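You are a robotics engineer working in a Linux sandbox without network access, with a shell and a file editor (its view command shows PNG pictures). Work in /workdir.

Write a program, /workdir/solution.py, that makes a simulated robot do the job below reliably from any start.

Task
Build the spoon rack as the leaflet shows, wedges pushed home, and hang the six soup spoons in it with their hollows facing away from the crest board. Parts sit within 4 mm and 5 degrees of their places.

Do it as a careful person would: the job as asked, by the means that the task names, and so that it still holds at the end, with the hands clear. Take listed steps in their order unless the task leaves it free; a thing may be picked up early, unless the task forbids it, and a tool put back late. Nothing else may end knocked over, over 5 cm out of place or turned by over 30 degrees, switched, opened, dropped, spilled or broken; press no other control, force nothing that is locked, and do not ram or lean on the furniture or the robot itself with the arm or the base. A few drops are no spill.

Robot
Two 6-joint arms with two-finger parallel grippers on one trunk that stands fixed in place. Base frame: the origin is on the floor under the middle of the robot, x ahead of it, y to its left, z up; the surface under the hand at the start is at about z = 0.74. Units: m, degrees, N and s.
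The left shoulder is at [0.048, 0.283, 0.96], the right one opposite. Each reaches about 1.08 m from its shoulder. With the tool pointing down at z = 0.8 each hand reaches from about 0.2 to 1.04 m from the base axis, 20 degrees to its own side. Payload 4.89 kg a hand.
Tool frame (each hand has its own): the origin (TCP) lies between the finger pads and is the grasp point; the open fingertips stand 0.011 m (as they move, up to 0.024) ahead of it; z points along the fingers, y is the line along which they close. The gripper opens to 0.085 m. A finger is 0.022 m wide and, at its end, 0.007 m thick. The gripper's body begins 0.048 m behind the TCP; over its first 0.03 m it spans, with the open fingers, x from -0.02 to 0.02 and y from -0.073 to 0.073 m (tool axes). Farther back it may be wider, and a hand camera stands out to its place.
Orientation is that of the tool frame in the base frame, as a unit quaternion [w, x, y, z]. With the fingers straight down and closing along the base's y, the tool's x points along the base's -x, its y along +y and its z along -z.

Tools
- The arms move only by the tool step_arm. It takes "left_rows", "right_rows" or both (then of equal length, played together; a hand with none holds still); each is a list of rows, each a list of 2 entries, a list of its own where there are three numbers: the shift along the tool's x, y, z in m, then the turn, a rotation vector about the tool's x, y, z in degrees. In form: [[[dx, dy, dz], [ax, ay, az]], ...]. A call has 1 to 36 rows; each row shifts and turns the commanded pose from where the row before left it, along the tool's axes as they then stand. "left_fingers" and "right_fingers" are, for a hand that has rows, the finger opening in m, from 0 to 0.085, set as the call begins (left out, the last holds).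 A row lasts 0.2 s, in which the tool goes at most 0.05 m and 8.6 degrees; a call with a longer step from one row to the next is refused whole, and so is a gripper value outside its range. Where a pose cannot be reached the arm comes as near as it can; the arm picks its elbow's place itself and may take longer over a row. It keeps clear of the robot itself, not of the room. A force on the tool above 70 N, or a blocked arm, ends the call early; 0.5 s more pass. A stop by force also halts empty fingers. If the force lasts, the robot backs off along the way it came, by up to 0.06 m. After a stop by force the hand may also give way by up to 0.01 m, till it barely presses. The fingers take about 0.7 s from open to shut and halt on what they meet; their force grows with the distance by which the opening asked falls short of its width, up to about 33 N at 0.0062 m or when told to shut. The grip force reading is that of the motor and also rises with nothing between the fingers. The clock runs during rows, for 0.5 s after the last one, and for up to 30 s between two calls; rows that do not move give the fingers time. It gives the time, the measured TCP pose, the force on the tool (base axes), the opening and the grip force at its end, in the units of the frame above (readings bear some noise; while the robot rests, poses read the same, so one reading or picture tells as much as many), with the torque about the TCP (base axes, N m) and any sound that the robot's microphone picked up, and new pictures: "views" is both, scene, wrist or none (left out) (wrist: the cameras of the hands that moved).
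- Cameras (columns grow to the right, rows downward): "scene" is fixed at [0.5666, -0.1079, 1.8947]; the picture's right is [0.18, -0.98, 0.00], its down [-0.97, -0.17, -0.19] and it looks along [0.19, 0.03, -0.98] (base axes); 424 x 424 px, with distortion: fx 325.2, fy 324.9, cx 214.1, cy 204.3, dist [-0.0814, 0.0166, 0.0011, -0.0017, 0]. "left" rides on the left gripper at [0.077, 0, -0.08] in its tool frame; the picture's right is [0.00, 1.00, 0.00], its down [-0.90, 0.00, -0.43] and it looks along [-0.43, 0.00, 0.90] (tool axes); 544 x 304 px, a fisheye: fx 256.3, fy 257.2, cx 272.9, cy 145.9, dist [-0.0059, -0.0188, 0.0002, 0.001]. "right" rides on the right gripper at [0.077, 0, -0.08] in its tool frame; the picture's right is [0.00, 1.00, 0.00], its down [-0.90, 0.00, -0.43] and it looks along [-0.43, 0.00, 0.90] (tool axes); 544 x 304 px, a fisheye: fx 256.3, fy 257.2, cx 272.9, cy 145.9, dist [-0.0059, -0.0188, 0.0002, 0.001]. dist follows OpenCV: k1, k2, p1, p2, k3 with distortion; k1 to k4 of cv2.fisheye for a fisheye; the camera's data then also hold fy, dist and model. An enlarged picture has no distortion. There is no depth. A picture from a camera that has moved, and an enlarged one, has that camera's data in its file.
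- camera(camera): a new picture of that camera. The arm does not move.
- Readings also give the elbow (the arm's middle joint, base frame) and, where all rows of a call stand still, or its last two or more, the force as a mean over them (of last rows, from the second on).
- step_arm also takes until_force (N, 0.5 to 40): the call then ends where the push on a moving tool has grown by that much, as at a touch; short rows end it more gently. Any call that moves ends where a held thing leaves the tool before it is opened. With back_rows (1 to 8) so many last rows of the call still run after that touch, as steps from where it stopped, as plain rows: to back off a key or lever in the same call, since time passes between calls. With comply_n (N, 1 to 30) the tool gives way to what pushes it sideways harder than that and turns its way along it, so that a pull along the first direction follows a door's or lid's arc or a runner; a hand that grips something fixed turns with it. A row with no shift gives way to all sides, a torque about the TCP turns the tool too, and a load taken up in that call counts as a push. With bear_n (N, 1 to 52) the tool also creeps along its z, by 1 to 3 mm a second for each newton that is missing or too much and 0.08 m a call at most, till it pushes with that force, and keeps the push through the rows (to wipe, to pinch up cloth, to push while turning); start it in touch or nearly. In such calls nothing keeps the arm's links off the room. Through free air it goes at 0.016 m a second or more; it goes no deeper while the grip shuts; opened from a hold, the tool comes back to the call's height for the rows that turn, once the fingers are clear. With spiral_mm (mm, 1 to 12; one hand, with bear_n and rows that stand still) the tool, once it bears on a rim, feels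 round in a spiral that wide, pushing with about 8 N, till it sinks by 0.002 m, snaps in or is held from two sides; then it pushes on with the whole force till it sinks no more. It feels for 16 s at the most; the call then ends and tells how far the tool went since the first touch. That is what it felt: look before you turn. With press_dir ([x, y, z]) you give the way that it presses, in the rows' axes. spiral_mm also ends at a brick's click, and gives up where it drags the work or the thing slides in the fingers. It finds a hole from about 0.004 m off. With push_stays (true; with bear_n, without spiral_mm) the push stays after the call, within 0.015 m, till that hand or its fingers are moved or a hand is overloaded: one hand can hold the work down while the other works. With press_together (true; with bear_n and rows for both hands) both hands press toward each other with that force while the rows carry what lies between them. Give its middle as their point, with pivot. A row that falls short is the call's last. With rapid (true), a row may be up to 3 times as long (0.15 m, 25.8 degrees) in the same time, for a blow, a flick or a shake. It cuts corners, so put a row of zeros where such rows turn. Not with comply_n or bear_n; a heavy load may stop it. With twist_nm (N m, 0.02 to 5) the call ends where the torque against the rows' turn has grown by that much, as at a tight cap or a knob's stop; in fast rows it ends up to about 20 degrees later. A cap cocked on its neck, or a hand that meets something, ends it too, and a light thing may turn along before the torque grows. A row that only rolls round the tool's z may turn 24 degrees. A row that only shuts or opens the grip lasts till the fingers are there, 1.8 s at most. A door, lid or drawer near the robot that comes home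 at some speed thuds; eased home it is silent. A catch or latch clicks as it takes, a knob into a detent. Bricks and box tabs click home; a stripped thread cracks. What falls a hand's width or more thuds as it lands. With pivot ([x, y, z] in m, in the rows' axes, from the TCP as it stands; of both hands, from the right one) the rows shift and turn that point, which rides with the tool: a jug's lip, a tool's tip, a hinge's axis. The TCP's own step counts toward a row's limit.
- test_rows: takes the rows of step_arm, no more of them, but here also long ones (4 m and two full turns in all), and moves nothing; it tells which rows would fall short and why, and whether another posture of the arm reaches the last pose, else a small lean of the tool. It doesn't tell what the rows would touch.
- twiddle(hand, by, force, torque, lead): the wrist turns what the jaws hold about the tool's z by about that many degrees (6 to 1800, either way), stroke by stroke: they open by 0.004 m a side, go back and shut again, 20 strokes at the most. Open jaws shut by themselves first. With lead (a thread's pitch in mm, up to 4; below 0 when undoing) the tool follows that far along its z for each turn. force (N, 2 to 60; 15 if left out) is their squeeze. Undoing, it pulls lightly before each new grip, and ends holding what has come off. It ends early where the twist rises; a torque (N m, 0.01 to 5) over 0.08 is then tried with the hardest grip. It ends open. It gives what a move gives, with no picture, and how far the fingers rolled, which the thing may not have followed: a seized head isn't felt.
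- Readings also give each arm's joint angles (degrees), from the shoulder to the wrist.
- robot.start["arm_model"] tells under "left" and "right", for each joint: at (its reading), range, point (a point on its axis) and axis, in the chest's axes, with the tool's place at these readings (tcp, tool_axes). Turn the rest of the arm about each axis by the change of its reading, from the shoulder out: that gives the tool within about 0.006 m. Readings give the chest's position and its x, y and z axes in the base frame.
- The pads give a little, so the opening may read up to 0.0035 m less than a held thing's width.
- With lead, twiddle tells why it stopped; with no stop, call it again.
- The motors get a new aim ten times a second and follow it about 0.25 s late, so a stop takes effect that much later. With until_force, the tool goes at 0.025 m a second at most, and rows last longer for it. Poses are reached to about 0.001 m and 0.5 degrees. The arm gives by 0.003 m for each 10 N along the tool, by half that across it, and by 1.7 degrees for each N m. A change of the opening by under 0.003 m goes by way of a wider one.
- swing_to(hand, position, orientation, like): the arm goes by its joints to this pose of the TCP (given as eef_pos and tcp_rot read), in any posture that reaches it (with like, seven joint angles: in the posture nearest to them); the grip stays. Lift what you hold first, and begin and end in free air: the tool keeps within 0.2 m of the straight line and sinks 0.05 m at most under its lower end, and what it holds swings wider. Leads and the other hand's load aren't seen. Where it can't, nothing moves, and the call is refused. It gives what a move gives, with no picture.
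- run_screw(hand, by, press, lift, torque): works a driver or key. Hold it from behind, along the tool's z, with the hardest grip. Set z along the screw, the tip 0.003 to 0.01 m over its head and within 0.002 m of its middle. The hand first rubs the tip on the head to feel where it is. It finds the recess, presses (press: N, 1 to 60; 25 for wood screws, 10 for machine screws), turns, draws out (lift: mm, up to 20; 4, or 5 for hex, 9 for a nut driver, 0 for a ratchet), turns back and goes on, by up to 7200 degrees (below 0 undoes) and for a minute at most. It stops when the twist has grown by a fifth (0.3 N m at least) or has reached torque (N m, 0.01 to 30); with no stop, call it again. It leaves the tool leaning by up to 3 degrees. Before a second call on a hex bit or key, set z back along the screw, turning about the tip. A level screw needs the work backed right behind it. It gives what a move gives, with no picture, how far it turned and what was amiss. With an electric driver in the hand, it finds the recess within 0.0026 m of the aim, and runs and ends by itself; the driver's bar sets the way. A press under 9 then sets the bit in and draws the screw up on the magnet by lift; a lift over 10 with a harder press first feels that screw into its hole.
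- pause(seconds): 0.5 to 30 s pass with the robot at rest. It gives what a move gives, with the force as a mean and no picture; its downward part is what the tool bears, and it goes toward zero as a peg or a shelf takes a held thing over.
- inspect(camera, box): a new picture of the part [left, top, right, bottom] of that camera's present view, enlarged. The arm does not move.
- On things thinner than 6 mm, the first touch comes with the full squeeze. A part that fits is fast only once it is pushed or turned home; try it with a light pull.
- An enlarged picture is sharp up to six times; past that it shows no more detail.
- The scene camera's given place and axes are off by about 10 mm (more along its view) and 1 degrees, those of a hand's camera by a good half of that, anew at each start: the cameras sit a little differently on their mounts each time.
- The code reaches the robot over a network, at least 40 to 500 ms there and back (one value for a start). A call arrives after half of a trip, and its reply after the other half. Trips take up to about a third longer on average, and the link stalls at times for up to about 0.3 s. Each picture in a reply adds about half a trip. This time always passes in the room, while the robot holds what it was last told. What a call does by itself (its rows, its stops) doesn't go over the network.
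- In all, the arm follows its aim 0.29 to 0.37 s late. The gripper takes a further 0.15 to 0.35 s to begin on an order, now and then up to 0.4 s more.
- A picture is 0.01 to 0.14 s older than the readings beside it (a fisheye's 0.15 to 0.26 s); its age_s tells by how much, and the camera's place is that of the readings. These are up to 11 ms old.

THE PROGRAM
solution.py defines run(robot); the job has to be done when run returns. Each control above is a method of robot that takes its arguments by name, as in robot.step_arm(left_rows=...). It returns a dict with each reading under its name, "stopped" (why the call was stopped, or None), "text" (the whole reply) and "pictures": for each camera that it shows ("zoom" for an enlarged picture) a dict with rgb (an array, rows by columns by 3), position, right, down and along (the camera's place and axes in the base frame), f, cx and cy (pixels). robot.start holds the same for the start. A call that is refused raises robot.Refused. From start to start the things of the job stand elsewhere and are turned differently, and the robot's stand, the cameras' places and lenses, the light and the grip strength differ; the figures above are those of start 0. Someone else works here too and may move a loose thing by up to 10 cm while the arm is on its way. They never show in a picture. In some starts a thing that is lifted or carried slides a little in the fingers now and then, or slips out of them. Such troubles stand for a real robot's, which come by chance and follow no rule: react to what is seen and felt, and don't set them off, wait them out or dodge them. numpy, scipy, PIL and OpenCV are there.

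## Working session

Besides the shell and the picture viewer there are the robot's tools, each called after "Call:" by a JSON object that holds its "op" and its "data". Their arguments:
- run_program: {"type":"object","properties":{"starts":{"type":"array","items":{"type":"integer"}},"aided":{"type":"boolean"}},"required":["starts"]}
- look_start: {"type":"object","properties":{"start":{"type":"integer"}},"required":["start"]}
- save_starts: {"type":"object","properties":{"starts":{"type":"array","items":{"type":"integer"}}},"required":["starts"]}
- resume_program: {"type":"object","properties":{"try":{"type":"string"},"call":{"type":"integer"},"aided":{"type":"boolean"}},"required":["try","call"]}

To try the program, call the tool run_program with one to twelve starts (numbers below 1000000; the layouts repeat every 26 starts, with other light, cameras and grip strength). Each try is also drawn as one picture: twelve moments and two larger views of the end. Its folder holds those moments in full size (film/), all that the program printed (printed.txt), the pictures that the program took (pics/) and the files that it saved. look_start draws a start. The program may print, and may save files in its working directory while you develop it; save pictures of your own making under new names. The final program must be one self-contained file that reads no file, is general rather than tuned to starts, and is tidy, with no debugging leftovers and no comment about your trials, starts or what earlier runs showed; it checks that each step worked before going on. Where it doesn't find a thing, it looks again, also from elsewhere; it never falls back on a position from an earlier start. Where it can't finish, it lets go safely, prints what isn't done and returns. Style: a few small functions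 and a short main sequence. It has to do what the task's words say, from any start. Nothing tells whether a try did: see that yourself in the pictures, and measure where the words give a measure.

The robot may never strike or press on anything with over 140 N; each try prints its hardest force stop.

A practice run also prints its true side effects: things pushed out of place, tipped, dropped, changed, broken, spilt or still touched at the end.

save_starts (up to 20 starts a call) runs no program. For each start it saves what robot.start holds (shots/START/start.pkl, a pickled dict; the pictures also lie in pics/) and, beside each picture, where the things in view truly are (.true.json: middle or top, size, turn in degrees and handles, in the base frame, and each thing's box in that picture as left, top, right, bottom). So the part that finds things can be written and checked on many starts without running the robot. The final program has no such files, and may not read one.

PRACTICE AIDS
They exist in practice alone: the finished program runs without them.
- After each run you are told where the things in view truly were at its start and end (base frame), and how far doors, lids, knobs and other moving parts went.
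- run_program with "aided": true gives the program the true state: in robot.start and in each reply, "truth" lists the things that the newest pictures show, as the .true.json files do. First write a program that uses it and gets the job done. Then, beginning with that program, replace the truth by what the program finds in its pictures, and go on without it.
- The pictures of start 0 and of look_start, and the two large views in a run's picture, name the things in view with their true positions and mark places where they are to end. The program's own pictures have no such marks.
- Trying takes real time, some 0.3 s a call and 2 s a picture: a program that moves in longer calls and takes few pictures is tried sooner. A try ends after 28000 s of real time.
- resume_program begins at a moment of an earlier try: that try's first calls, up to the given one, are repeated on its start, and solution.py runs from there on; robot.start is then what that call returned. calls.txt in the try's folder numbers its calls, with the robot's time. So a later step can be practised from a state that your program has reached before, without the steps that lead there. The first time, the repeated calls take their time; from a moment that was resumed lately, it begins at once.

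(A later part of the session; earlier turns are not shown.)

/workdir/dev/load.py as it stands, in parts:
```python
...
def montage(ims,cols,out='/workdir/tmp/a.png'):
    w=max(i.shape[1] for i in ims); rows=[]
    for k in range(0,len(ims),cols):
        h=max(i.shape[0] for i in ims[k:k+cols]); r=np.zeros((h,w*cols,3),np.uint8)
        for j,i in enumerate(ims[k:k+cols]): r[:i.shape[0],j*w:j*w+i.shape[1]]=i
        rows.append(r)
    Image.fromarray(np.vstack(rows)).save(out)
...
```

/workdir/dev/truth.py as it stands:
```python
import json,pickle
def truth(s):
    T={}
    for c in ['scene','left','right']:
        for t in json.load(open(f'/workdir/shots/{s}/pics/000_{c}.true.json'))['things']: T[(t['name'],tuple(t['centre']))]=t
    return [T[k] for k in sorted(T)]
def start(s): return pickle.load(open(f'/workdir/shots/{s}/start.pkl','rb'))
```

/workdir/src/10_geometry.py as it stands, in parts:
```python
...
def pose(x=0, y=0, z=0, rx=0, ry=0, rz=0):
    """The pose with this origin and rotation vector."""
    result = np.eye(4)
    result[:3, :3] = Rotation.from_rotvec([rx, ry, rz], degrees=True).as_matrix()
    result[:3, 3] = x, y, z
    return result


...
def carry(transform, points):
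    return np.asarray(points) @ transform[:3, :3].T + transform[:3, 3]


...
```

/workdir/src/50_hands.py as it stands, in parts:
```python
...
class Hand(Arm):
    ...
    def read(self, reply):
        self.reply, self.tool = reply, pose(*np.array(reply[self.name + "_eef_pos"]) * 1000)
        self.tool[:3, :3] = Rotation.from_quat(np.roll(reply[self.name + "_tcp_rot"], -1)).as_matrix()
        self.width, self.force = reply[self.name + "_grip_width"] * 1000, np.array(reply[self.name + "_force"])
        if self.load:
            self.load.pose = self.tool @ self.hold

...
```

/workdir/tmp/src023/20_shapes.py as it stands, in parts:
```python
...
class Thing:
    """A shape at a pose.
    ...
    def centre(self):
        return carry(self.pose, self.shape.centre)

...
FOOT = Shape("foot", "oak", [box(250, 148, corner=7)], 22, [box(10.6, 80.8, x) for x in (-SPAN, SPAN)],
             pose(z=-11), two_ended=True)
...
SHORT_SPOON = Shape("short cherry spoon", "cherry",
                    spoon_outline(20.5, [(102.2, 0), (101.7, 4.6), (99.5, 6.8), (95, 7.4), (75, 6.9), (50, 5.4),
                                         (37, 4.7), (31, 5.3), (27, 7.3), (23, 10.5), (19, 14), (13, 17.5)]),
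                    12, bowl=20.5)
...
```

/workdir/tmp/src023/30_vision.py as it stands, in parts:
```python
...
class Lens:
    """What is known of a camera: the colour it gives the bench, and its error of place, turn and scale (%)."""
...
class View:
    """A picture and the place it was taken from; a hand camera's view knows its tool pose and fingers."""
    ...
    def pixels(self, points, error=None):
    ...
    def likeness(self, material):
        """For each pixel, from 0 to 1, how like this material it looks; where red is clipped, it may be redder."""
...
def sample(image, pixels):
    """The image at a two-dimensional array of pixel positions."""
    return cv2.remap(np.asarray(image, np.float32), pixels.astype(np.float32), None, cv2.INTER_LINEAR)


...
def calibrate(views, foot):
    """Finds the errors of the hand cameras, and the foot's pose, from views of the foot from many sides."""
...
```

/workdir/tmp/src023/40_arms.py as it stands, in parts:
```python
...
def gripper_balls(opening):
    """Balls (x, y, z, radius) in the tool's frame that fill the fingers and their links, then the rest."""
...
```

Call:
{"op": "run_program", "data": {"starts": [130,131,132,133,134,135,136,137,138,139,140,141], "aided": false}}

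```text
start 130: the program ran to its end; ended at 1459 s after 566 calls; force stops 0; side effects: none; picture: runs/023_start130/film.png
truly, at the start (base frame, m): rack foot middle [0.9, 0.027, 0.751], turned 84.0 degrees; rack side middle [0.892, 0.226, 0.852], turned -95.0 degrees; rack side middle [0.9, 0.305, 0.852], turned -95.0 degrees; rack shelf middle [0.69, 0.043, 0.759], turned -96.0 degrees; wedge middle [0.78, 0.232, 0.746], turned -34.0 degrees; wedge middle [0.687, 0.412, 0.746], turned 174.0 degrees; rack shelf middle [0.755, -0.026, 0.76], turned -92.0 degrees; wedge middle [0.715, 0.268, 0.746], turned 50.0 degrees; wedge middle [0.78, 0.316, 0.746], turned 70.0 degrees; crest board middle [0.906, 0.385, 0.791], turned -5.0 degrees; short cherry soup spoon middle [0.908, -0.23, 0.76], turned 0.0 degrees; short cherry soup spoon middle [0.953, -0.329, 0.76], turned -80.0 degrees; short cherry soup spoon middle [0.922, -0.501, 0.746], turned 159.0 degrees; long ash soup spoon middle [0.739, -0.223, 0.76], turned -3.0 degrees; long ash soup spoon middle [0.735, -0.301, 0.76], turned -3.0 degrees; long ash soup spoon middle [0.731, -0.445, 0.75], turned 64.0 degrees
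truly, at the end (base frame, m): rack foot middle [0.879, 0.05, 0.751], turned 95.0 degrees; rack side middle [0.889, -0.049, 0.847], turned -85.0 degrees; rack side middle [0.873, 0.15, 0.847], turned -85.0 degrees; rack shelf middle [0.893, 0.051, 0.906], turned -85.0 degrees; wedge middle [0.885, 0.15, 0.918], turned 95.0 degrees; wedge middle [0.901, -0.048, 0.918], turned -84.0 degrees; rack shelf middle [0.838, 0.047, 0.856], turned -85.0 degrees; wedge middle [0.831, 0.146, 0.868], turned 95.0 degrees; wedge middle [0.847, -0.052, 0.868], turned -86.0 degrees; crest board middle [0.935, 0.054, 0.956], turned -85.0 degrees; short cherry soup spoon middle [0.833, 0.101, 0.86], turned 15.0 degrees; short cherry soup spoon middle [0.842, -0.008, 0.861], turned -4.0 degrees; short cherry soup spoon middle [0.838, 0.046, 0.861], turned 11.0 degrees; long ash soup spoon middle [0.895, -0.004, 0.906], turned -18.0 degrees; long ash soup spoon middle [0.886, 0.106, 0.906], turned -10.0 degrees; long ash soup spoon middle [0.893, 0.051, 0.906], turned -102.0 degrees
the wedge is not where it was; looking again
the rack is built and the spoons hang in it

start 131: the program ran to its end; ended at 1262 s after 493 calls; force stops 0; side effects: none; picture: runs/023_start131/film.png
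truly, at the start (base frame, m): rack foot middle [0.622, 0.591, 0.751], turned -33.0 degrees; rack side middle [0.416, 0.767, 0.852], turned -39.0 degrees; rack side middle [0.353, 0.817, 0.852], turned -39.0 degrees; rack shelf middle [0.456, 0.44, 0.76], turned -44.0 degrees; wedge middle [0.349, 0.588, 0.746], turned -111.0 degrees; wedge middle [0.677, 0.856, 0.746], turned 167.0 degrees; rack shelf middle [0.508, 0.495, 0.76], turned -44.0 degrees; wedge middle [0.545, 0.933, 0.746], turned 140.0 degrees; wedge middle [0.159, 0.813, 0.746], turned 68.0 degrees; crest board middle [0.29, 0.865, 0.791], turned 51.0 degrees; short cherry soup spoon middle [0.779, 0.479, 0.76], turned 45.0 degrees; short cherry soup spoon middle [0.834, 0.424, 0.76], turned 45.0 degrees; short cherry soup spoon middle [0.92, 0.305, 0.75], turned 119.0 degrees; long ash soup spoon middle [0.666, 0.342, 0.76], turned 48.0 degrees; long ash soup spoon middle [0.724, 0.29, 0.76], turned 48.0 degrees; long ash soup spoon middle [0.839, 0.231, 0.755], turned -65.0 degrees
truly, at the end (base frame, m): rack foot middle [0.623, 0.591, 0.751], turned -32.0 degrees; rack side middle [0.709, 0.539, 0.847], turned -32.0 degrees; rack side middle [0.54, 0.646, 0.847], turned -32.0 degrees; rack shelf middle [0.63, 0.602, 0.906], turned -32.0 degrees; wedge middle [0.714, 0.55, 0.918], turned -32.0 degrees; wedge middle [0.686, 0.504, 0.869], turned -32.0 degrees; rack shelf middle [0.602, 0.557, 0.856], turned -32.0 degrees; wedge middle [0.547, 0.655, 0.918], turned 147.0 degrees; wedge middle [0.518, 0.61, 0.868], turned 148.0 degrees; crest board middle [0.654, 0.638, 0.956], turned -32.0 degrees; short cherry soup spoon middle [0.648, 0.528, 0.861], turned 70.0 degrees; short cherry soup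 spoon middle [0.556, 0.587, 0.86], turned 69.0 degrees; short cherry soup spoon middle [0.601, 0.557, 0.861], turned 66.0 degrees; long ash soup spoon middle [0.677, 0.572, 0.907], turned -155.0 degrees; long ash soup spoon middle [0.584, 0.632, 0.906], turned 56.0 degrees; long ash soup spoon middle [0.629, 0.6, 0.906], turned -131.0 degrees
the rack is built and the spoons hang in it

start 132: the program ran to its end; ended at 1618 s after 603 calls; force stops 0; side effects: none; picture: runs/023_start132/film.png
truly, at the start (base frame, m): rack foot middle [1.012, -0.03, 0.751], turned -178.0 degrees; rack side middle [0.895, 0.104, 0.852], turned -85.0 degrees; rack side middle [0.888, 0.184, 0.852], turned -85.0 degrees; rack shelf middle [0.681, -0.157, 0.76], turned -90.0 degrees; wedge middle [0.884, -0.176, 0.746], turned 32.0 degrees; wedge middle [0.735, 0.167, 0.746], turned 77.0 degrees; rack shelf middle [0.756, -0.157, 0.76], turned -90.0 degrees; wedge middle [0.852, 0.347, 0.746], turned 117.0 degrees; wedge middle [0.722, 0.1, 0.746], turned -18.0 degrees; crest board middle [0.879, 0.264, 0.791], turned 5.0 degrees; short cherry soup spoon middle [0.933, -0.414, 0.76], turned 180.0 degrees; short cherry soup spoon middle [0.919, -0.61, 0.746], turned -17.0 degrees; short cherry soup spoon middle [0.901, -0.51, 0.76], turned -6.0 degrees; long ash soup spoon middle [0.887, -0.205, 0.746], turned -139.0 degrees; long ash soup spoon middle [0.74, -0.436, 0.76], turned 3.0 degrees; long ash soup spoon middle [0.725, -0.574, 0.751], turned 90.0 degrees
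truly, at the end (base frame, m): rack foot middle [0.875, -0.069, 0.751], turned -82.0 degrees; rack side middle [0.89, -0.168, 0.847], turned -82.0 degrees; rack side middle [0.863, 0.03, 0.847], turned -82.0 degrees; rack shelf middle [0.888, -0.067, 0.906], turned -83.0 degrees; wedge middle [0.848, -0.173, 0.868], turned -82.0 degrees; wedge middle [0.822, 0.024, 0.868], turned 98.0 degrees; rack shelf middle [0.834, -0.074, 0.856], turned -82.0 degrees; wedge middle [0.902, -0.165, 0.918], turned -82.0 degrees; wedge middle [0.875, 0.031, 0.918], turned 97.0 degrees; crest board middle [0.93, -0.062, 0.956], turned -82.0 degrees; short cherry soup spoon middle [0.826, -0.02, 0.86], turned 4.0 degrees; short cherry soup spoon middle [0.834, -0.075, 0.861], turned -37.0 degrees; short cherry soup spoon middle [0.841, -0.129, 0.86], turned 19.0 degrees; long ash soup spoon middle [0.879, -0.013, 0.906], turned -32.0 degrees; long ash soup spoon middle [0.894, -0.122, 0.906], turned -110.0 degrees; long ash soup spoon middle [0.888, -0.067, 0.906], turned 3.0 degrees
the short cherry spoon slipped out of the right hand; looking again
the rack is built and the spoons hang in it

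start 133: the program ran to its end; ended at 2212 s after 756 calls; force stops 0; side effects: none; picture: runs/023_start133/film.png
truly, at the start (base frame, m): rack foot middle [0.844, -0.026, 0.751], turned -89.0 degrees; rack side middle [0.813, 0.168, 0.852], turned -105.0 degrees; rack side middle [0.833, 0.245, 0.852], turned -105.0 degrees; rack shelf middle [0.627, -0.044, 0.76], turned 97.0 degrees; wedge middle [0.709, 0.423, 0.746], turned 4.0 degrees; wedge middle [1.065, 0.081, 0.746], turned 69.0 degrees; rack shelf middle [0.714, -0.052, 0.76], turned -94.0 degrees; wedge middle [0.618, 0.263, 0.746], turned -69.0 degrees; wedge middle [0.715, 0.155, 0.746], turned -82.0 degrees; crest board middle [0.851, 0.323, 0.791], turned -15.0 degrees; short cherry soup spoon middle [0.901, -0.198, 0.746], turned 9.0 degrees; short cherry soup spoon middle [0.959, -0.311, 0.746], turned -81.0 degrees; short cherry soup spoon middle [0.729, -0.325, 0.755], turned -9.0 degrees; long ash soup spoon middle [0.676, -0.232, 0.759], turned 0.0 degrees; long ash soup spoon middle [0.818, -0.506, 0.746], turned -164.0 degrees; long ash soup spoon middle [0.708, -0.418, 0.76], turned 0.0 degrees
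truly, at the end (base frame, m): rack foot middle [0.829, -0.065, 0.751], turned -94.0 degrees; rack side middle [0.825, -0.165, 0.847], turned -94.0 degrees; rack side middle [0.838, 0.034, 0.847], turned -94.0 degrees; rack shelf middle [0.844, -0.067, 0.906], turned 86.0 degrees; wedge middle [0.837, -0.165, 0.918], turned -93.0 degrees; wedge middle [0.85, 0.032, 0.918], turned 86.0 degrees; rack shelf middle [0.789, -0.063, 0.856], turned -94.0 degrees; wedge middle [0.796, 0.036, 0.868], turned 86.0 degrees; wedge middle [0.783, -0.162, 0.868], turned -94.0 degrees; crest board middle [0.885, -0.069, 0.956], turned -94.0 degrees; short cherry soup spoon middle [0.667, 0.152, 0.746], turned -83.0 degrees; short cherry soup spoon middle [0.959, -0.311, 0.746], turned -81.0 degrees; short cherry soup spoon middle [0.729, -0.325, 0.755], turned -9.0 degrees; long ash soup spoon middle [0.84, -0.122, 0.906], turned 49.0 degrees; long ash soup spoon middle [1.198, 0.068, 0.746], turned -153.0 degrees; long ash soup spoon middle [0.848, -0.012, 0.906], turned -179.0 degrees
the shelf slipped out of the right hand; looking again
the long ash spoon has been moved; looking again
the fingers did not get hold of the long ash spoon; looking again
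the long ash spoon slipped out of the right hand; looking again
no grip brings the long ash spoon nearer to its place; looking again
no grip brings the long ash spoon nearer to its place; looking again
no grip brings the long ash spoon nearer to its place; looking again
no grip brings the long ash spoon nearer to its place; looking again
no grip brings the long ash spoon nearer to its place; looking again
giving up: no grip brings the long ash spoon nearer to its place
not in the rack: a long spoon, a short spoon, a short spoon, a short spoon

start 134: the program ran to its end; ended at 1892 s after 743 calls; force stops 0; side effects: none; picture: runs/023_start134/film.png
truly, at the start (base frame, m): rack foot middle [0.837, -0.022, 0.751], turned -92.0 degrees; rack side middle [0.798, 0.181, 0.852], turned -95.0 degrees; rack side middle [0.805, 0.261, 0.852], turned -95.0 degrees; rack shelf middle [0.625, -0.018, 0.76], turned -89.0 degrees; wedge middle [0.685, 0.162, 0.746], turned -169.0 degrees; wedge middle [0.66, 0.403, 0.746], turned -166.0 degrees; rack shelf middle [0.7, -0.016, 0.76], turned -89.0 degrees; wedge middle [0.661, 0.25, 0.746], turned 20.0 degrees; wedge middle [0.913, 0.452, 0.746], turned 40.0 degrees; crest board middle [0.81, 0.341, 0.791], turned -5.0 degrees; short cherry soup spoon middle [0.89, -0.296, 0.76], turned 0.0 degrees; short cherry soup spoon middle [0.936, -0.5, 0.756], turned -80.0 degrees; short cherry soup spoon middle [0.848, -0.471, 0.76], turned -67.0 degrees; long ash soup spoon middle [0.702, -0.253, 0.76], turned -8.0 degrees; long ash soup spoon middle [0.713, -0.337, 0.76], turned 0.0 degrees; long ash soup spoon middle [0.728, -0.473, 0.75], turned 120.0 degrees
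truly, at the end (base frame, m): rack foot middle [0.837, -0.025, 0.751], turned -92.0 degrees; rack side middle [0.835, -0.125, 0.847], turned -92.0 degrees; rack side middle [0.842, 0.075, 0.847], turned -92.0 degrees; rack shelf middle [0.851, -0.025, 0.906], turned -92.0 degrees; wedge middle [0.847, -0.124, 0.918], turned -92.0 degrees; wedge middle [0.854, 0.074, 0.918], turned 88.0 degrees; rack shelf middle [0.796, -0.024, 0.856], turned -92.0 degrees; wedge middle [0.793, -0.123, 0.869], turned -92.0 degrees; wedge middle [0.8, 0.075, 0.868], turned 88.0 degrees; crest board middle [0.892, -0.027, 0.956], turned -92.0 degrees; short cherry soup spoon middle [0.794, -0.078, 0.86], turned -14.0 degrees; short cherry soup spoon middle [0.798, 0.031, 0.861], turned 22.0 degrees; short cherry soup spoon middle [0.797, -0.024, 0.861], turned -3.0 degrees; long ash soup spoon middle [0.847, -0.08, 0.906], turned 107.0 degrees; long ash soup spoon middle [0.851, 0.03, 0.906], turned -73.0 degrees; long ash soup spoon middle [0.851, -0.025, 0.906], turned 5.0 degrees
the wedge has turned in the fingers; looking again
the wedge slipped out of the right hand; looking again
the wedge is not where it was; looking again
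the short cherry spoon slipped out of the right hand; looking again
the rack is built and the spoons hang in it

start 135: the program ran to its end; ended at 1377 s after 505 calls; force stops 0; side effects: none; picture: runs/023_start135/film.png
truly, at the start (base frame, m): rack foot middle [0.866, -0.054, 0.751], turned 89.0 degrees; rack side middle [0.906, 0.123, 0.852], turned -91.0 degrees; rack side middle [0.907, 0.203, 0.852], turned -91.0 degrees; rack shelf middle [0.649, 0.002, 0.76], turned 99.0 degrees; wedge middle [0.697, 0.313, 0.746], turned -93.0 degrees; wedge middle [0.847, 0.463, 0.746], turned -180.0 degrees; rack shelf middle [0.741, -0.042, 0.76], turned -92.0 degrees; wedge middle [0.754, 0.168, 0.746], turned 46.0 degrees; wedge middle [0.697, 0.395, 0.746], turned 144.0 degrees; crest board middle [0.906, 0.283, 0.791], turned -1.0 degrees; short cherry soup spoon middle [0.858, -0.282, 0.758], turned -120.0 degrees; short cherry soup spoon middle [0.967, -0.407, 0.746], turned 87.0 degrees; short cherry soup spoon middle [0.841, -0.482, 0.758], turned 87.0 degrees; long ash soup spoon middle [0.694, -0.254, 0.76], turned 4.0 degrees; long ash soup spoon middle [0.699, -0.332, 0.76], turned 4.0 degrees; long ash soup spoon middle [0.675, -0.479, 0.75], turned 80.0 degrees
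truly, at the end (base frame, m): rack foot middle [0.866, -0.054, 0.751], turned 89.0 degrees; rack side middle [0.866, -0.154, 0.847], turned -91.0 degrees; rack side middle [0.871, 0.046, 0.847], turned -91.0 degrees; rack shelf middle [0.881, -0.054, 0.906], turned 89.0 degrees; wedge middle [0.824, -0.152, 0.868], turned -91.0 degrees; wedge middle [0.883, 0.045, 0.918], turned 89.0 degrees; rack shelf middle [0.827, -0.052, 0.856], turned -92.0 degrees; wedge middle [0.829, 0.047, 0.868], turned 89.0 degrees; wedge middle [0.878, -0.153, 0.918], turned -92.0 degrees; crest board middle [0.923, -0.055, 0.956], turned -91.0 degrees; short cherry soup spoon middle [0.824, -0.107, 0.861], turned -2.0 degrees; short cherry soup spoon middle [0.826, -0.052, 0.86], turned -2.0 degrees; short cherry soup spoon middle [0.829, 0.003, 0.861], turned -9.0 degrees; long ash soup spoon middle [0.879, -0.109, 0.906], turned -138.0 degrees; long ash soup spoon middle [0.88, 0.001, 0.906], turned -14.0 degrees; long ash soup spoon middle [0.879, -0.054, 0.906], turned -8.0 degrees
the rack is built and the spoons hang in it

start 136: the program ran to its end; ended at 1606 s after 611 calls; force stops 0; side effects: none; picture: runs/023_start136/film.png
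truly, at the start (base frame, m): rack foot middle [0.895, -0.024, 0.751], turned -86.0 degrees; rack side middle [0.889, 0.17, 0.852], turned -105.0 degrees; rack side middle [0.909, 0.248, 0.852], turned -105.0 degrees; rack shelf middle [0.676, -0.043, 0.76], turned -89.0 degrees; wedge middle [0.698, 0.28, 0.746], turned -42.0 degrees; wedge middle [0.781, 0.182, 0.746], turned 88.0 degrees; rack shelf middle [0.751, -0.042, 0.76], turned -89.0 degrees; wedge middle [0.78, 0.446, 0.746], turned -158.0 degrees; wedge middle [0.746, 0.357, 0.746], turned 152.0 degrees; crest board middle [0.927, 0.325, 0.791], turned -15.0 degrees; short cherry soup spoon middle [0.873, -0.318, 0.746], turned -89.0 degrees; short cherry soup spoon middle [0.913, -0.198, 0.746], turned 177.0 degrees; short cherry soup spoon middle [0.963, -0.456, 0.76], turned -4.0 degrees; long ash soup spoon middle [0.72, -0.251, 0.759], turned -21.0 degrees; long ash soup spoon middle [0.673, -0.417, 0.746], turned 95.0 degrees; long ash soup spoon middle [0.808, -0.485, 0.756], turned 70.0 degrees
truly, at the end (base frame, m): rack foot middle [0.864, -0.012, 0.751], turned -87.0 degrees; rack side middle [0.872, -0.112, 0.847], turned -87.0 degrees; rack side middle [0.86, 0.088, 0.847], turned -87.0 degrees; rack shelf middle [0.878, -0.012, 0.906], turned -87.0 degrees; wedge middle [0.83, -0.114, 0.868], turned -86.0 degrees; wedge middle [0.872, 0.087, 0.918], turned 94.0 degrees; rack shelf middle [0.824, -0.015, 0.856], turned -87.0 degrees; wedge middle [0.884, -0.111, 0.918], turned -87.0 degrees; wedge middle [0.818, 0.084, 0.868], turned 93.0 degrees; crest board middle [0.919, -0.009, 0.956], turned -87.0 degrees; short cherry soup spoon middle [0.827, -0.07, 0.86], turned -13.0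 degrees; short cherry soup spoon middle [0.819, 0.04, 0.861], turned 9.0 degrees; short cherry soup spoon middle [0.824, -0.015, 0.861], turned 4.0 degrees; long ash soup spoon middle [0.878, -0.067, 0.906], turned 107.0 degrees; long ash soup spoon middle [0.875, -0.012, 0.906], turned 5.0 degrees; long ash soup spoon middle [0.874, 0.043, 0.907], turned -7.0 degrees
the short cherry spoon is not where it was; looking again
the rack is built and the spoons hang in it

start 137: the program ran to its end; ended at 1949 s after 795 calls; force stops 0; side effects: none; picture: runs/023_start137/film.png
truly, at the start (base frame, m): rack foot middle [0.945, -0.023, 0.751], turned -87.0 degrees; rack side middle [0.887, 0.18, 0.852], turned -90.0 degrees; rack side middle [0.887, 0.26, 0.852], turned -90.0 degrees; rack shelf middle [0.689, -0.053, 0.76], turned -94.0 degrees; wedge middle [0.82, 0.049, 0.746], turned -95.0 degrees; wedge middle [1.066, 0.082, 0.746], turned 54.0 degrees; rack shelf middle [0.764, -0.059, 0.76], turned -94.0 degrees; wedge middle [0.773, 0.227, 0.746], turned -76.0 degrees; wedge middle [0.928, 0.412, 0.746], turned -24.0 degrees; crest board middle [0.885, 0.34, 0.791], turned 0.0 degrees; short cherry soup spoon middle [0.926, -0.243, 0.76], turned 1.0 degrees; short cherry soup spoon middle [0.797, -0.52, 0.746], turned 153.0 degrees; short cherry soup spoon middle [0.936, -0.347, 0.76], turned 9.0 degrees; long ash soup spoon middle [0.742, -0.26, 0.76], turned 0.0 degrees; long ash soup spoon middle [0.742, -0.338, 0.76], turned 0.0 degrees; long ash soup spoon middle [0.743, -0.416, 0.76], turned 0.0 degrees
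truly, at the end (base frame, m): rack foot middle [0.889, -0.068, 0.751], turned -87.0 degrees; rack side middle [0.896, -0.168, 0.847], turned -87.0 degrees; rack side middle [0.885, 0.032, 0.847], turned -87.0 degrees; rack shelf middle [0.903, -0.068, 0.906], turned -87.0 degrees; wedge middle [0.854, -0.169, 0.868], turned -87.0 degrees; wedge middle [0.897, 0.032, 0.918], turned 94.0 degrees; rack shelf middle [0.849, -0.07, 0.856], turned -87.0 degrees; wedge middle [0.843, 0.029, 0.868], turned 92.0 degrees; wedge middle [0.908, -0.167, 0.918], turned -87.0 degrees; crest board middle [0.945, -0.066, 0.956], turned -87.0 degrees; short cherry soup spoon middle [0.85, -0.125, 0.861], turned 14.0 degrees; short cherry soup spoon middle [0.847, -0.07, 0.86], turned -1.0 degrees; short cherry soup spoon middle [0.845, -0.015, 0.861], turned 8.0 degrees; long ash soup spoon middle [0.906, -0.123, 0.906], turned 16.0 degrees; long ash soup spoon middle [0.899, -0.013, 0.906], turned 114.0 degrees; long ash soup spoon middle [0.902, -0.068, 0.906], turned 6.0 degrees
the fingers did not get hold of the foot; looking again
no grip brings the wedge nearer to its place; looking again
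no grip brings the wedge nearer to its place; looking again
the wedge slipped out of the left hand; looking again
the short cherry spoon slipped out of the right hand; looking again
the rack is built and the spoons hang in it

start 138: the program ran to its end; ended at 1484 s after 570 calls; force stops 0; side effects: none; picture: runs/023_start138/film.png
truly, at the start (base frame, m): rack foot middle [0.855, -0.03, 0.751], turned -90.0 degrees; rack side middle [0.874, 0.152, 0.852], turned -81.0 degrees; rack side middle [0.861, 0.231, 0.852], turned -81.0 degrees; rack shelf middle [0.655, -0.047, 0.76], turned -88.0 degrees; wedge middle [0.667, 0.115, 0.746], turned 15.0 degrees; wedge middle [0.776, 0.432, 0.746], turned 6.0 degrees; rack shelf middle [0.722, -0.006, 0.76], turned 96.0 degrees; wedge middle [0.892, 0.435, 0.746], turned 97.0 degrees; wedge middle [0.632, 0.188, 0.746], turned 35.0 degrees; crest board middle [0.847, 0.309, 0.791], turned 9.0 degrees; short cherry soup spoon middle [0.889, -0.225, 0.761], turned -142.0 degrees; short cherry soup spoon middle [0.834, -0.505, 0.746], turned 32.0 degrees; short cherry soup spoon middle [0.882, -0.399, 0.76], turned 0.0 degrees; long ash soup spoon middle [0.684, -0.238, 0.76], turned 1.0 degrees; long ash soup spoon middle [0.685, -0.316, 0.76], turned 1.0 degrees; long ash soup spoon middle [0.662, -0.417, 0.758], turned 165.0 degrees
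truly, at the end (base frame, m): rack foot middle [0.855, -0.029, 0.751], turned -90.0 degrees; rack side middle [0.857, -0.129, 0.847], turned -90.0 degrees; rack side middle [0.857, 0.071, 0.847], turned -90.0 degrees; rack shelf middle [0.869, -0.029, 0.906], turned -90.0 degrees; wedge middle [0.869, 0.07, 0.918], turned 89.0 degrees; wedge middle [0.815, 0.071, 0.868], turned 90.0 degrees; rack shelf middle [0.816, -0.029, 0.856], turned 90.0 degrees; wedge middle [0.869, -0.128, 0.918], turned -90.0 degrees; wedge middle [0.815, -0.128, 0.868], turned -90.0 degrees; crest board middle [0.911, -0.029, 0.956], turned -90.0 degrees; short cherry soup spoon middle [0.815, -0.084, 0.86], turned -2.0 degrees; short cherry soup spoon middle [0.814, -0.029, 0.86], turned 21.0 degrees; short cherry soup spoon middle [0.814, 0.026, 0.86], turned 0.0 degrees; long ash soup spoon middle [0.867, -0.084, 0.906], turned 2.0 degrees; long ash soup spoon middle [0.868, 0.026, 0.906], turned 101.0 degrees; long ash soup spoon middle [0.869, -0.029, 0.906], turned 38.0 degrees
a wedge was not found; looking again
the rack is built and the spoons hang in it

start 139: the program ran to its end; ended at 1894 s after 664 calls; force stops 0; side effects: none; picture: runs/023_start139/film.png
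truly, at the start (base frame, m): rack foot middle [0.874, -0.081, 0.751], turned -87.0 degrees; rack side middle [0.882, 0.126, 0.852], turned -78.0 degrees; rack side middle [0.865, 0.204, 0.852], turned -78.0 degrees; rack shelf middle [0.63, -0.088, 0.76], turned -90.0 degrees; wedge middle [0.692, 0.441, 0.746], turned -40.0 degrees; wedge middle [0.889, 0.359, 0.746], turned -157.0 degrees; rack shelf middle [0.705, -0.087, 0.76], turned -90.0 degrees; wedge middle [0.681, 0.345, 0.746], turned -43.0 degrees; wedge middle [0.702, 0.081, 0.746], turned -155.0 degrees; crest board middle [0.847, 0.282, 0.791], turned 12.0 degrees; short cherry soup spoon middle [0.831, -0.483, 0.757], turned 154.0 degrees; short cherry soup spoon middle [0.911, -0.326, 0.753], turned 84.0 degrees; short cherry soup spoon middle [0.964, -0.498, 0.746], turned 100.0 degrees; long ash soup spoon middle [0.783, -0.311, 0.76], turned 0.0 degrees; long ash soup spoon middle [0.684, -0.395, 0.76], turned -3.0 degrees; long ash soup spoon middle [0.666, -0.536, 0.755], turned 121.0 degrees
truly, at the end (base frame, m): rack foot middle [0.874, -0.081, 0.751], turned -87.0 degrees; rack side middle [0.881, -0.181, 0.847], turned -87.0 degrees; rack side middle [0.872, 0.019, 0.847], turned -87.0 degrees; rack shelf middle [0.889, -0.081, 0.906], turned -87.0 degrees; wedge middle [0.884, 0.018, 0.918], turned 93.0 degrees; wedge middle [0.893, -0.179, 0.918], turned -88.0 degrees; rack shelf middle [0.835, -0.083, 0.856], turned -87.0 degrees; wedge middle [0.83, 0.016, 0.868], turned 93.0 degrees; wedge middle [0.839, -0.182, 0.868], turned -88.0 degrees; crest board middle [0.931, -0.079, 0.956], turned -87.0 degrees; short cherry soup spoon middle [0.838, -0.138, 0.861], turned 4.0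 degrees; short cherry soup spoon middle [0.835, -0.083, 0.861], turned 6.0 degrees; short cherry soup spoon middle [0.833, -0.028, 0.861], turned 5.0 degrees; long ash soup spoon middle [0.889, -0.136, 0.906], turned 19.0 degrees; long ash soup spoon middle [0.884, -0.026, 0.906], turned -136.0 degrees; long ash soup spoon middle [0.889, -0.08, 0.906], turned -60.0 degrees
the fingers did not get hold of the short cherry spoon; looking again
no grip brings the short cherry spoon nearer to its place; looking again
no grip brings the short cherry spoon nearer to its place; looking again
the fingers did not get hold of the short cherry spoon; looking again
the rack is built and the spoons hang in it

start 140: the program ran to its end; ended at 2120 s after 789 calls; force stops 0; side effects: none; picture: runs/023_start140/film.png
truly, at the start (base frame, m): rack foot middle [0.847, -0.042, 0.751], turned -92.0 degrees; rack side middle [0.893, 0.156, 0.852], turned -86.0 degrees; rack side middle [0.887, 0.235, 0.852], turned -86.0 degrees; rack shelf middle [0.649, 0.013, 0.76], turned -89.0 degrees; wedge middle [0.776, 0.257, 0.746], turned 54.0 degrees; wedge middle [0.888, 0.428, 0.746], turned -130.0 degrees; rack shelf middle [0.722, -0.002, 0.76], turned 93.0 degrees; wedge middle [0.68, 0.211, 0.746], turned -40.0 degrees; wedge middle [0.681, 0.284, 0.746], turned -45.0 degrees; crest board middle [0.879, 0.315, 0.791], turned 4.0 degrees; short cherry soup spoon middle [0.914, -0.227, 0.76], turned 17.0 degrees; short cherry soup spoon middle [0.93, -0.386, 0.76], turned 50.0 degrees; short cherry soup spoon middle [0.933, -0.496, 0.746], turned 180.0 degrees; long ash soup spoon middle [0.709, -0.298, 0.76], turned -5.0 degrees; long ash soup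 spoon middle [0.686, -0.378, 0.76], turned 179.0 degrees; long ash soup spoon middle [0.704, -0.531, 0.753], turned 133.0 degrees
truly, at the end (base frame, m): rack foot middle [0.846, -0.041, 0.751], turned -92.0 degrees; rack side middle [0.846, -0.141, 0.847], turned -92.0 degrees; rack side middle [0.852, 0.059, 0.847], turned -92.0 degrees; rack shelf middle [0.861, -0.042, 0.906], turned -92.0 degrees; wedge middle [0.864, 0.057, 0.918], turned 88.0 degrees; wedge middle [0.804, -0.139, 0.869], turned -92.0 degrees; rack shelf middle [0.807, -0.04, 0.856], turned 88.0 degrees; wedge middle [0.858, -0.14, 0.918], turned -92.0 degrees; wedge middle [0.81, 0.059, 0.868], turned 88.0 degrees; crest board middle [0.903, -0.043, 0.956], turned -92.0 degrees; short cherry soup spoon middle [0.803, -0.095, 0.86], turned 8.0 degrees; short cherry soup spoon middle [0.93, -0.386, 0.76], turned 50.0 degrees; short cherry soup spoon middle [0.809, 0.015, 0.861], turned -9.0 degrees; long ash soup spoon middle [0.858, -0.097, 0.906], turned 164.0 degrees; long ash soup spoon middle [0.861, -0.042, 0.906], turned -17.0 degrees; long ash soup spoon middle [0.861, 0.013, 0.906], turned 74.0 degrees
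the wedge is not where it was; looking again
the fingers did not get hold of the short cherry spoon; looking again
a short spoon was not found; looking again
a short spoon was not found; looking again
a short spoon was not found; looking again
a short spoon was not found; looking again
a short spoon was not found; looking again
a short spoon was not found; looking again
a short spoon was not found; looking again
a short spoon was not found; looking again
giving up: a short spoon was not found
not in the rack: a short spoon

start 141: the program ran to its end; ended at 2776 s after 1035 calls; force stops 0; side effects: none; picture: runs/023_start141/film.png
truly, at the start (base frame, m): rack foot middle [0.859, -0.027, 0.751], turned -92.0 degrees; rack side middle [0.759, 0.17, 0.852], turned -102.0 degrees; rack side middle [0.776, 0.248, 0.852], turned -102.0 degrees; rack shelf middle [0.657, -0.027, 0.76], turned -91.0 degrees; wedge middle [0.617, 0.295, 0.746], turned 68.0 degrees; wedge middle [0.682, 0.437, 0.746], turned 3.0 degrees; rack shelf middle [0.732, -0.028, 0.76], turned -91.0 degrees; wedge middle [0.648, 0.222, 0.746], turned -78.0 degrees; wedge middle [0.993, 0.227, 0.746], turned 100.0 degrees; crest board middle [0.791, 0.326, 0.791], turned -12.0 degrees; short cherry soup spoon middle [0.904, -0.26, 0.757], turned 57.0 degrees; short cherry soup spoon middle [0.916, -0.357, 0.76], turned 12.0 degrees; short cherry soup spoon middle [0.955, -0.474, 0.751], turned 103.0 degrees; long ash soup spoon middle [0.708, -0.226, 0.76], turned -13.0 degrees; long ash soup spoon middle [0.703, -0.33, 0.76], turned 155.0 degrees; long ash soup spoon middle [0.734, -0.487, 0.746], turned 13.0 degrees
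truly, at the end (base frame, m): rack foot middle [0.87, -0.026, 0.751], turned -84.0 degrees; rack side middle [0.881, -0.125, 0.847], turned -84.0 degrees; rack side middle [0.862, 0.074, 0.847], turned -84.0 degrees; rack shelf middle [0.883, -0.025, 0.906], turned -84.0 degrees; wedge middle [0.893, -0.123, 0.918], turned -84.0 degrees; wedge middle [0.82, 0.069, 0.868], turned 96.0 degrees; rack shelf middle [0.83, -0.03, 0.856], turned -84.0 degrees; wedge middle [0.84, -0.129, 0.868], turned -85.0 degrees; wedge middle [0.874, 0.075, 0.918], turned 94.0 degrees; crest board middle [0.925, -0.018, 0.971], turned -84.0 degrees; short cherry soup spoon middle [0.83, -0.03, 0.86], turned 9.0 degrees; short cherry soup spoon middle [0.835, -0.085, 0.86], turned 14.0 degrees; short cherry soup spoon middle [0.824, 0.025, 0.86], turned 9.0 degrees; long ash soup spoon middle [0.886, -0.08, 0.906], turned -175.0 degrees; long ash soup spoon middle [0.876, 0.03, 0.906], turned 6.0 degrees; long ash soup spoon middle [0.882, -0.025, 0.906], turned -171.0 degrees
the wedge is not where it was; looking again
a wedge did not go in; looking again
the crest board is not where it was; looking again
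no grip brings the crest board nearer to its place; looking again
the crest board is not where it was; looking again
the crest board is not where it was; looking again
the crest board may not be quite home
the short cherry spoon slipped out of the right hand; looking again
the crest board may not be quite home
the crest board may not be quite home
the rack is built and the spoons hang in it
```

```bash
cd /workdir; ls runs/023_start140/pics | wc -l; ls runs/023_start140/pics | head -8; cat runs/023_start140/pics/$(ls runs/023_start140/pics | grep json | sed -n 5p); echo; sed -n 60,200p dev/load.py
```

```text
536
000_left.json
000_left.png
000_right.json
000_right.png
000_scene.json
000_scene.png
005_right.json
005_right.png
{"position": [0.6912, -0.3604, 1.1469], "right": [-0.6025, 0.7972, -0.0392], "down": [0.7519, 0.5834, 0.3071], "along": [0.2677, 0.1555, -0.9509], "f": 256.3, "cx": 272.9, "cy": 145.9, "fy": 257.2, "dist": [-0.0059, -0.0188, 0.0002, 0.001], "model": "fisheye", "age_s": 0.227}
        w=View(v['picture'],lenses[v['hand']],v['tcp'],gripper_balls(v['width'])[:-4]); w.hand=v['hand']; w.truth=v['truth']; w.index=len(V)
        w.things=[Thing(NAMES[n],p) for n,p in v['poses'] if n in NAMES]; V.append(w)
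    room=Room.__new__(Room); room.things=[]; room.layers=[]; room.hands=[]; room.bench=D['bench']
    return room,V
S12=[0,1,2,3,5,6,7,8,13,15,16,22]
exec(open('/workdir/dev/fake.py').read())
NAMES[LEAFLET.name]=LEAFLET
def load_room(s,path=None):
    D=pickle.load(open(path or f'/workdir/tmp/room{s}.pkl','rb')); room=Room(Fake(s)); room.bench,room.length,room.wall=D['bench'],D['length'],-30
    room.layers=[blanket(265)]
    for hand in room.hands: hand.withdraw(); hand.lens.calibrated=not(s in(1,16) and hand.name=='right')
    room.wall=30; room.things=[Thing(NAMES[n],p) for n,p in D['things']]
    room.rack=[t for t in room.things if t.shape is FOOT]; room.stock=[t for t in room.things if t.shape in (STAND,SIDE,CREST)]
    room.layers=[blanket(130,room.length),(Field(D['clutter'],CORNER,CELL),11)]
    for t,k in zip(room.things,D.get('seats',[])):
        if k is not None: t.seat=SEATS[k]; room.rack.append(t)
    return room
def blame(room,hand,tool,opening,skip):
    j=hand.joints(tool); sl=hand.slack(j)
    if sl<2: return -100+sl,'reach j%d'%np.argmin(np.minimum(j-LIMITS[:,0],LIMITS[:,1]-j))+'=%.0f'%j[np.argmin(np.minimum(j-LIMITS[:,0],LIMITS[:,1]-j))]
    b=np.r_[hand.chain(j)[1],placed(tool,gripper_balls(opening))]; loc=carry(inv(room.bench),b[:,:3]); c={'bench':loc[:,2],'wall':loc[:,1]+room.wall}
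    for k,(f,h) in enumerate(room.layers): c['layer%d'%k]=extruded(f(loc),loc[:,2]-h)
    for k,t in enumerate(room.things):
        if t not in skip: c[t.shape.name+str(k)]=t.distance(b[:,:3])
    for o in room.hands:
        if o is not hand:
            idle=o.idle; c['other arm']=(spatial.distance.cdist(b[:,:3],idle[:,:3])-idle[:,3]).min(1)-15
    n=min(c,key=lambda n:(c[n]-b[:,3]).min()); g=c[n]-b[:,3]; i=g.argmin()
    return g[i],'%s ball%d(r%.0f) sl%.0f'%(n,i,b[i,3],sl)
def why(room,shape,place,lift,skip,top=3):
    out=[]; G=GRIPS[shape]
    for hand in room.hands:
        for g in G.each:
            t=place@g.pose; r=[blame(room,hand,x,g.opening,skip) for x in (t,t@pose(z=-BACK),shifted(t,lift))]
            k=int(np.argmin([r[0][0],r[1][0]-6,r[2][0]-6])); out.append((r[k][0]-6*(k>0),'%s %s k%d %s'%(hand.name[0],gname(g),k,r[k][1])))
    return ' | '.join('%.0f %s'%o for o in sorted(out,reverse=True)[:top])
def gname(g): return 'w%.0f at%s lean%.0f tw%.0f b%d'%(g.width,(g.hold[:3,3]+g.hold[:3,2]*fingertip(g.width)).round().astype(int),tilt(g.hold@pose(rx=180)),abs(numbers(g.pose@inv(g.hold))[5]),g.bank)
def topview(room,extra=()):
    im=np.dstack([(room.layers[1][0].values<0)*120]*3).astype(np.uint8)
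    for t,col in [(t,(255,100,0)) for t in room.things]+list(extra):
        for p in (carry(inv(room.bench)@t.pose,t.shape.points)[:,:2]-CORNER)/CELL: cv2.circle(im,tuple(p.astype(int)),0,col,-1)
    im=cv2.copyMakeBorder(im,0,max(0,600-im.shape[0]),0,0,0)[:600]
    return np.ascontiguousarray(im.transpose(1,0,2)[::-1,::-1])

def tilt(transform):
    return np.degrees(np.arccos(np.clip(transform[2, 2], -1, 1)))
```

View /workdir/runs/023_start140/film.png

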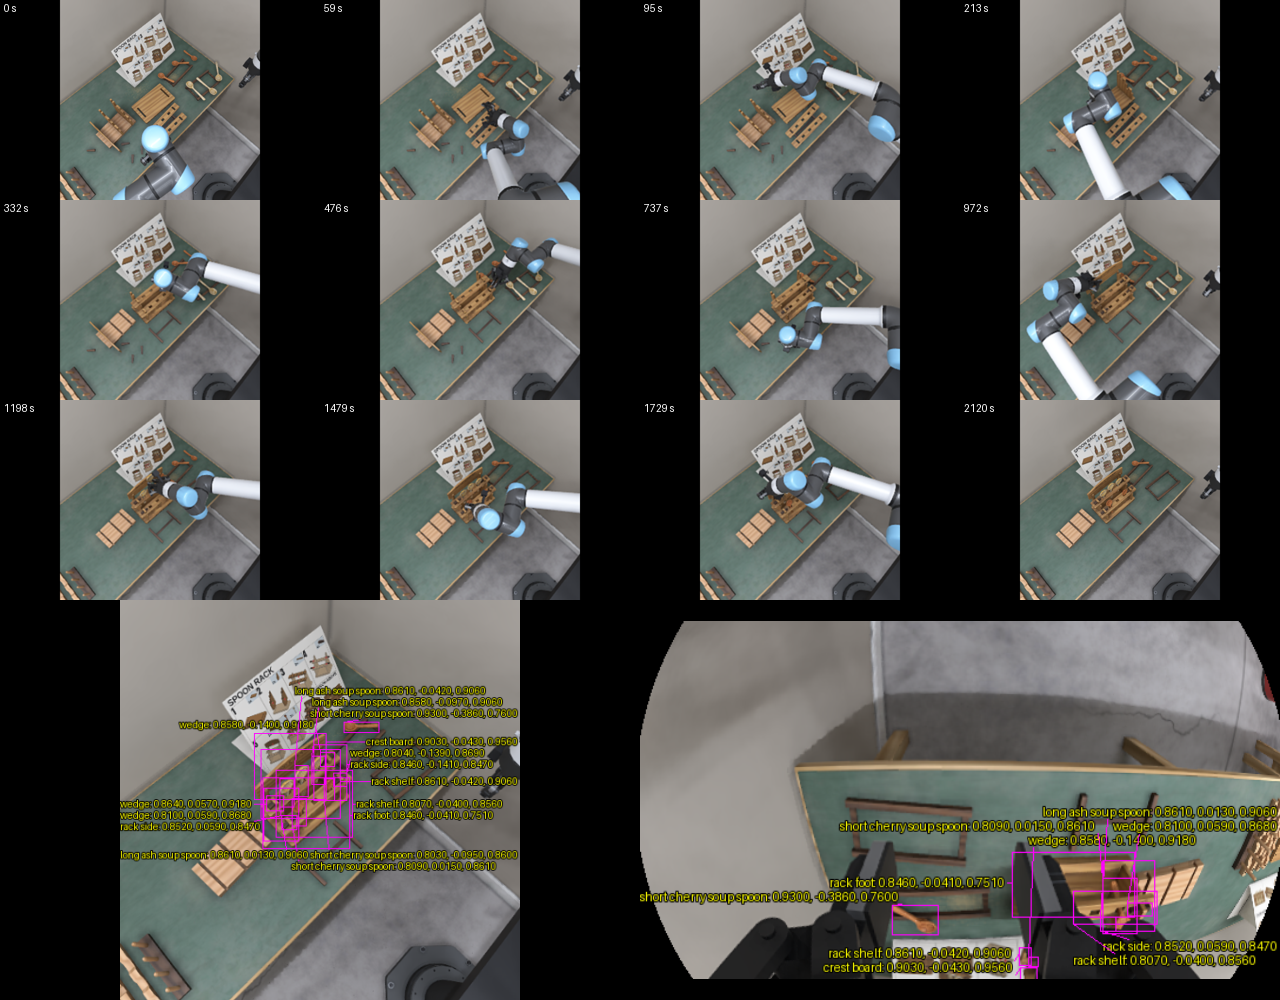

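```bash
cd /workdir; export OMP_NUM_THREADS=1 OPENBLAS_NUM_THREADS=1; cat >> dev/load.py <<'E'
import json
class pictured:
    """views of a run without a log, from its pics folder; foot=(x,y,yaw) calibrates"""
    def __init__(self,run,foot=None):
        self.F=sorted(glob.glob(f'/workdir/runs/{run}/pics/*t.png'),key=lambda f:int(f.split('/')[-1].split('_')[0])); self.C={}
        self.calls=[int(f.split('/')[-1].split('_')[0]) for f in self.F]
        self.lenses={n:Lens(self.pic(k)) for k in (0,1) for n in [self.F[k].split('_')[-1][:-4]]}
        if foot: print('cal',calibrate(self[2:19],Thing(FOOT,pose(*foot[:2],762,rz=foot[2]))))
    def pic(self,i): return dict(json.load(open(self.F[i][:-3]+'json')),rgb=np.array(Image.open(self.F[i]).convert('RGB')))
    def __len__(self): return len(self.F)
    def __getitem__(self,i):
        if isinstance(i,slice): return [self[k] for k in range(len(self.F))[i]]
        if i not in self.C:
            n=self.F[i].split('_')[-1][:-4]; p=self.pic(i); v=View(p,self.lenses[n],None,np.r_[gripper_balls(getattr(self,'width',40))[:-4]]); v.index=i; v.hand=n; v.call=self.calls[i]; self.C[i]=v
        return self.C[i]
E
cat > tmp/u1.py <<'E'
exec(open('/workdir/dev/load.py').read())
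V=pictured('023_start140',(847,-42,-92)); print(V.calls[-60:])
sp=Thing(SHORT_SPOON,pose(930,-386,760,rz=230)@pose(*-SHORT_SPOON.centre))
ims=[]
for v in V[len(V)-48:]:
    p=v.pixels(sp.centre[None])[0]
    if 20<p[0]<520 and 10<p[1]<295 and norm(v.eye-sp.centre)<520 and len(ims)<12:
        L=v.likeness('cherry'); c=sample(v.colours,v.pixels(carry(sp.pose,[(0,0,0),(60,0,6),(90,0,6)]))[None])[0]
        print(v.index,v.hand,int(norm(v.eye-sp.centre)),c.ravel())
        for im in (v.picture['rgb'],np.uint8(np.dstack([L*255,L*255,v.usable*100]))): ims.append(cv2.resize(cv2.getRectSubPix(im,(140,110),tuple(p)),None,fx=2,fy=2))
montage(ims,4)
E
python3 tmp/u1.py
```

```text
cal 0.37085070644190055
[720, 722, 724, 726, 728, 731, 733, 736, 739, 741, 743, 745, 747, 749, 751, 753, 755, 758, 760, 763, 766, 768, 770, 772, 774, 776, 778, 780, 782, 784, 786, 788, 791, 793, 795, 797, 799, 801, 803, 805, 807, 809, 812, 815, 817, 819, 821, 823, 826, 828, 830, 832, 834, 836, 839, 842, 844, 846, 848, 850]
220 right 429 [ 0.61 -0.38  0.06  0.52 -0.32  0.22  0.55 -0.36  0.16]
221 right 420 [ 0.61 -0.37 -0.1   0.55 -0.32 -0.03  0.19  0.04 -0.54]
227 right 404 [ 0.6  -0.36  0.03  0.55 -0.33  0.17  0.57 -0.38  0.13]
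231 right 438 [ 0.64 -0.41 -0.29  0.58 -0.36 -0.05  0.59 -0.35 -0.12]
232 right 377 [ 0.56 -0.29  0.13  0.57 -0.34  0.18  0.55 -0.31  0.22]
233 right 382 [ 0.58 -0.31  0.03  0.56 -0.33  0.13  0.55 -0.33  0.13]
```

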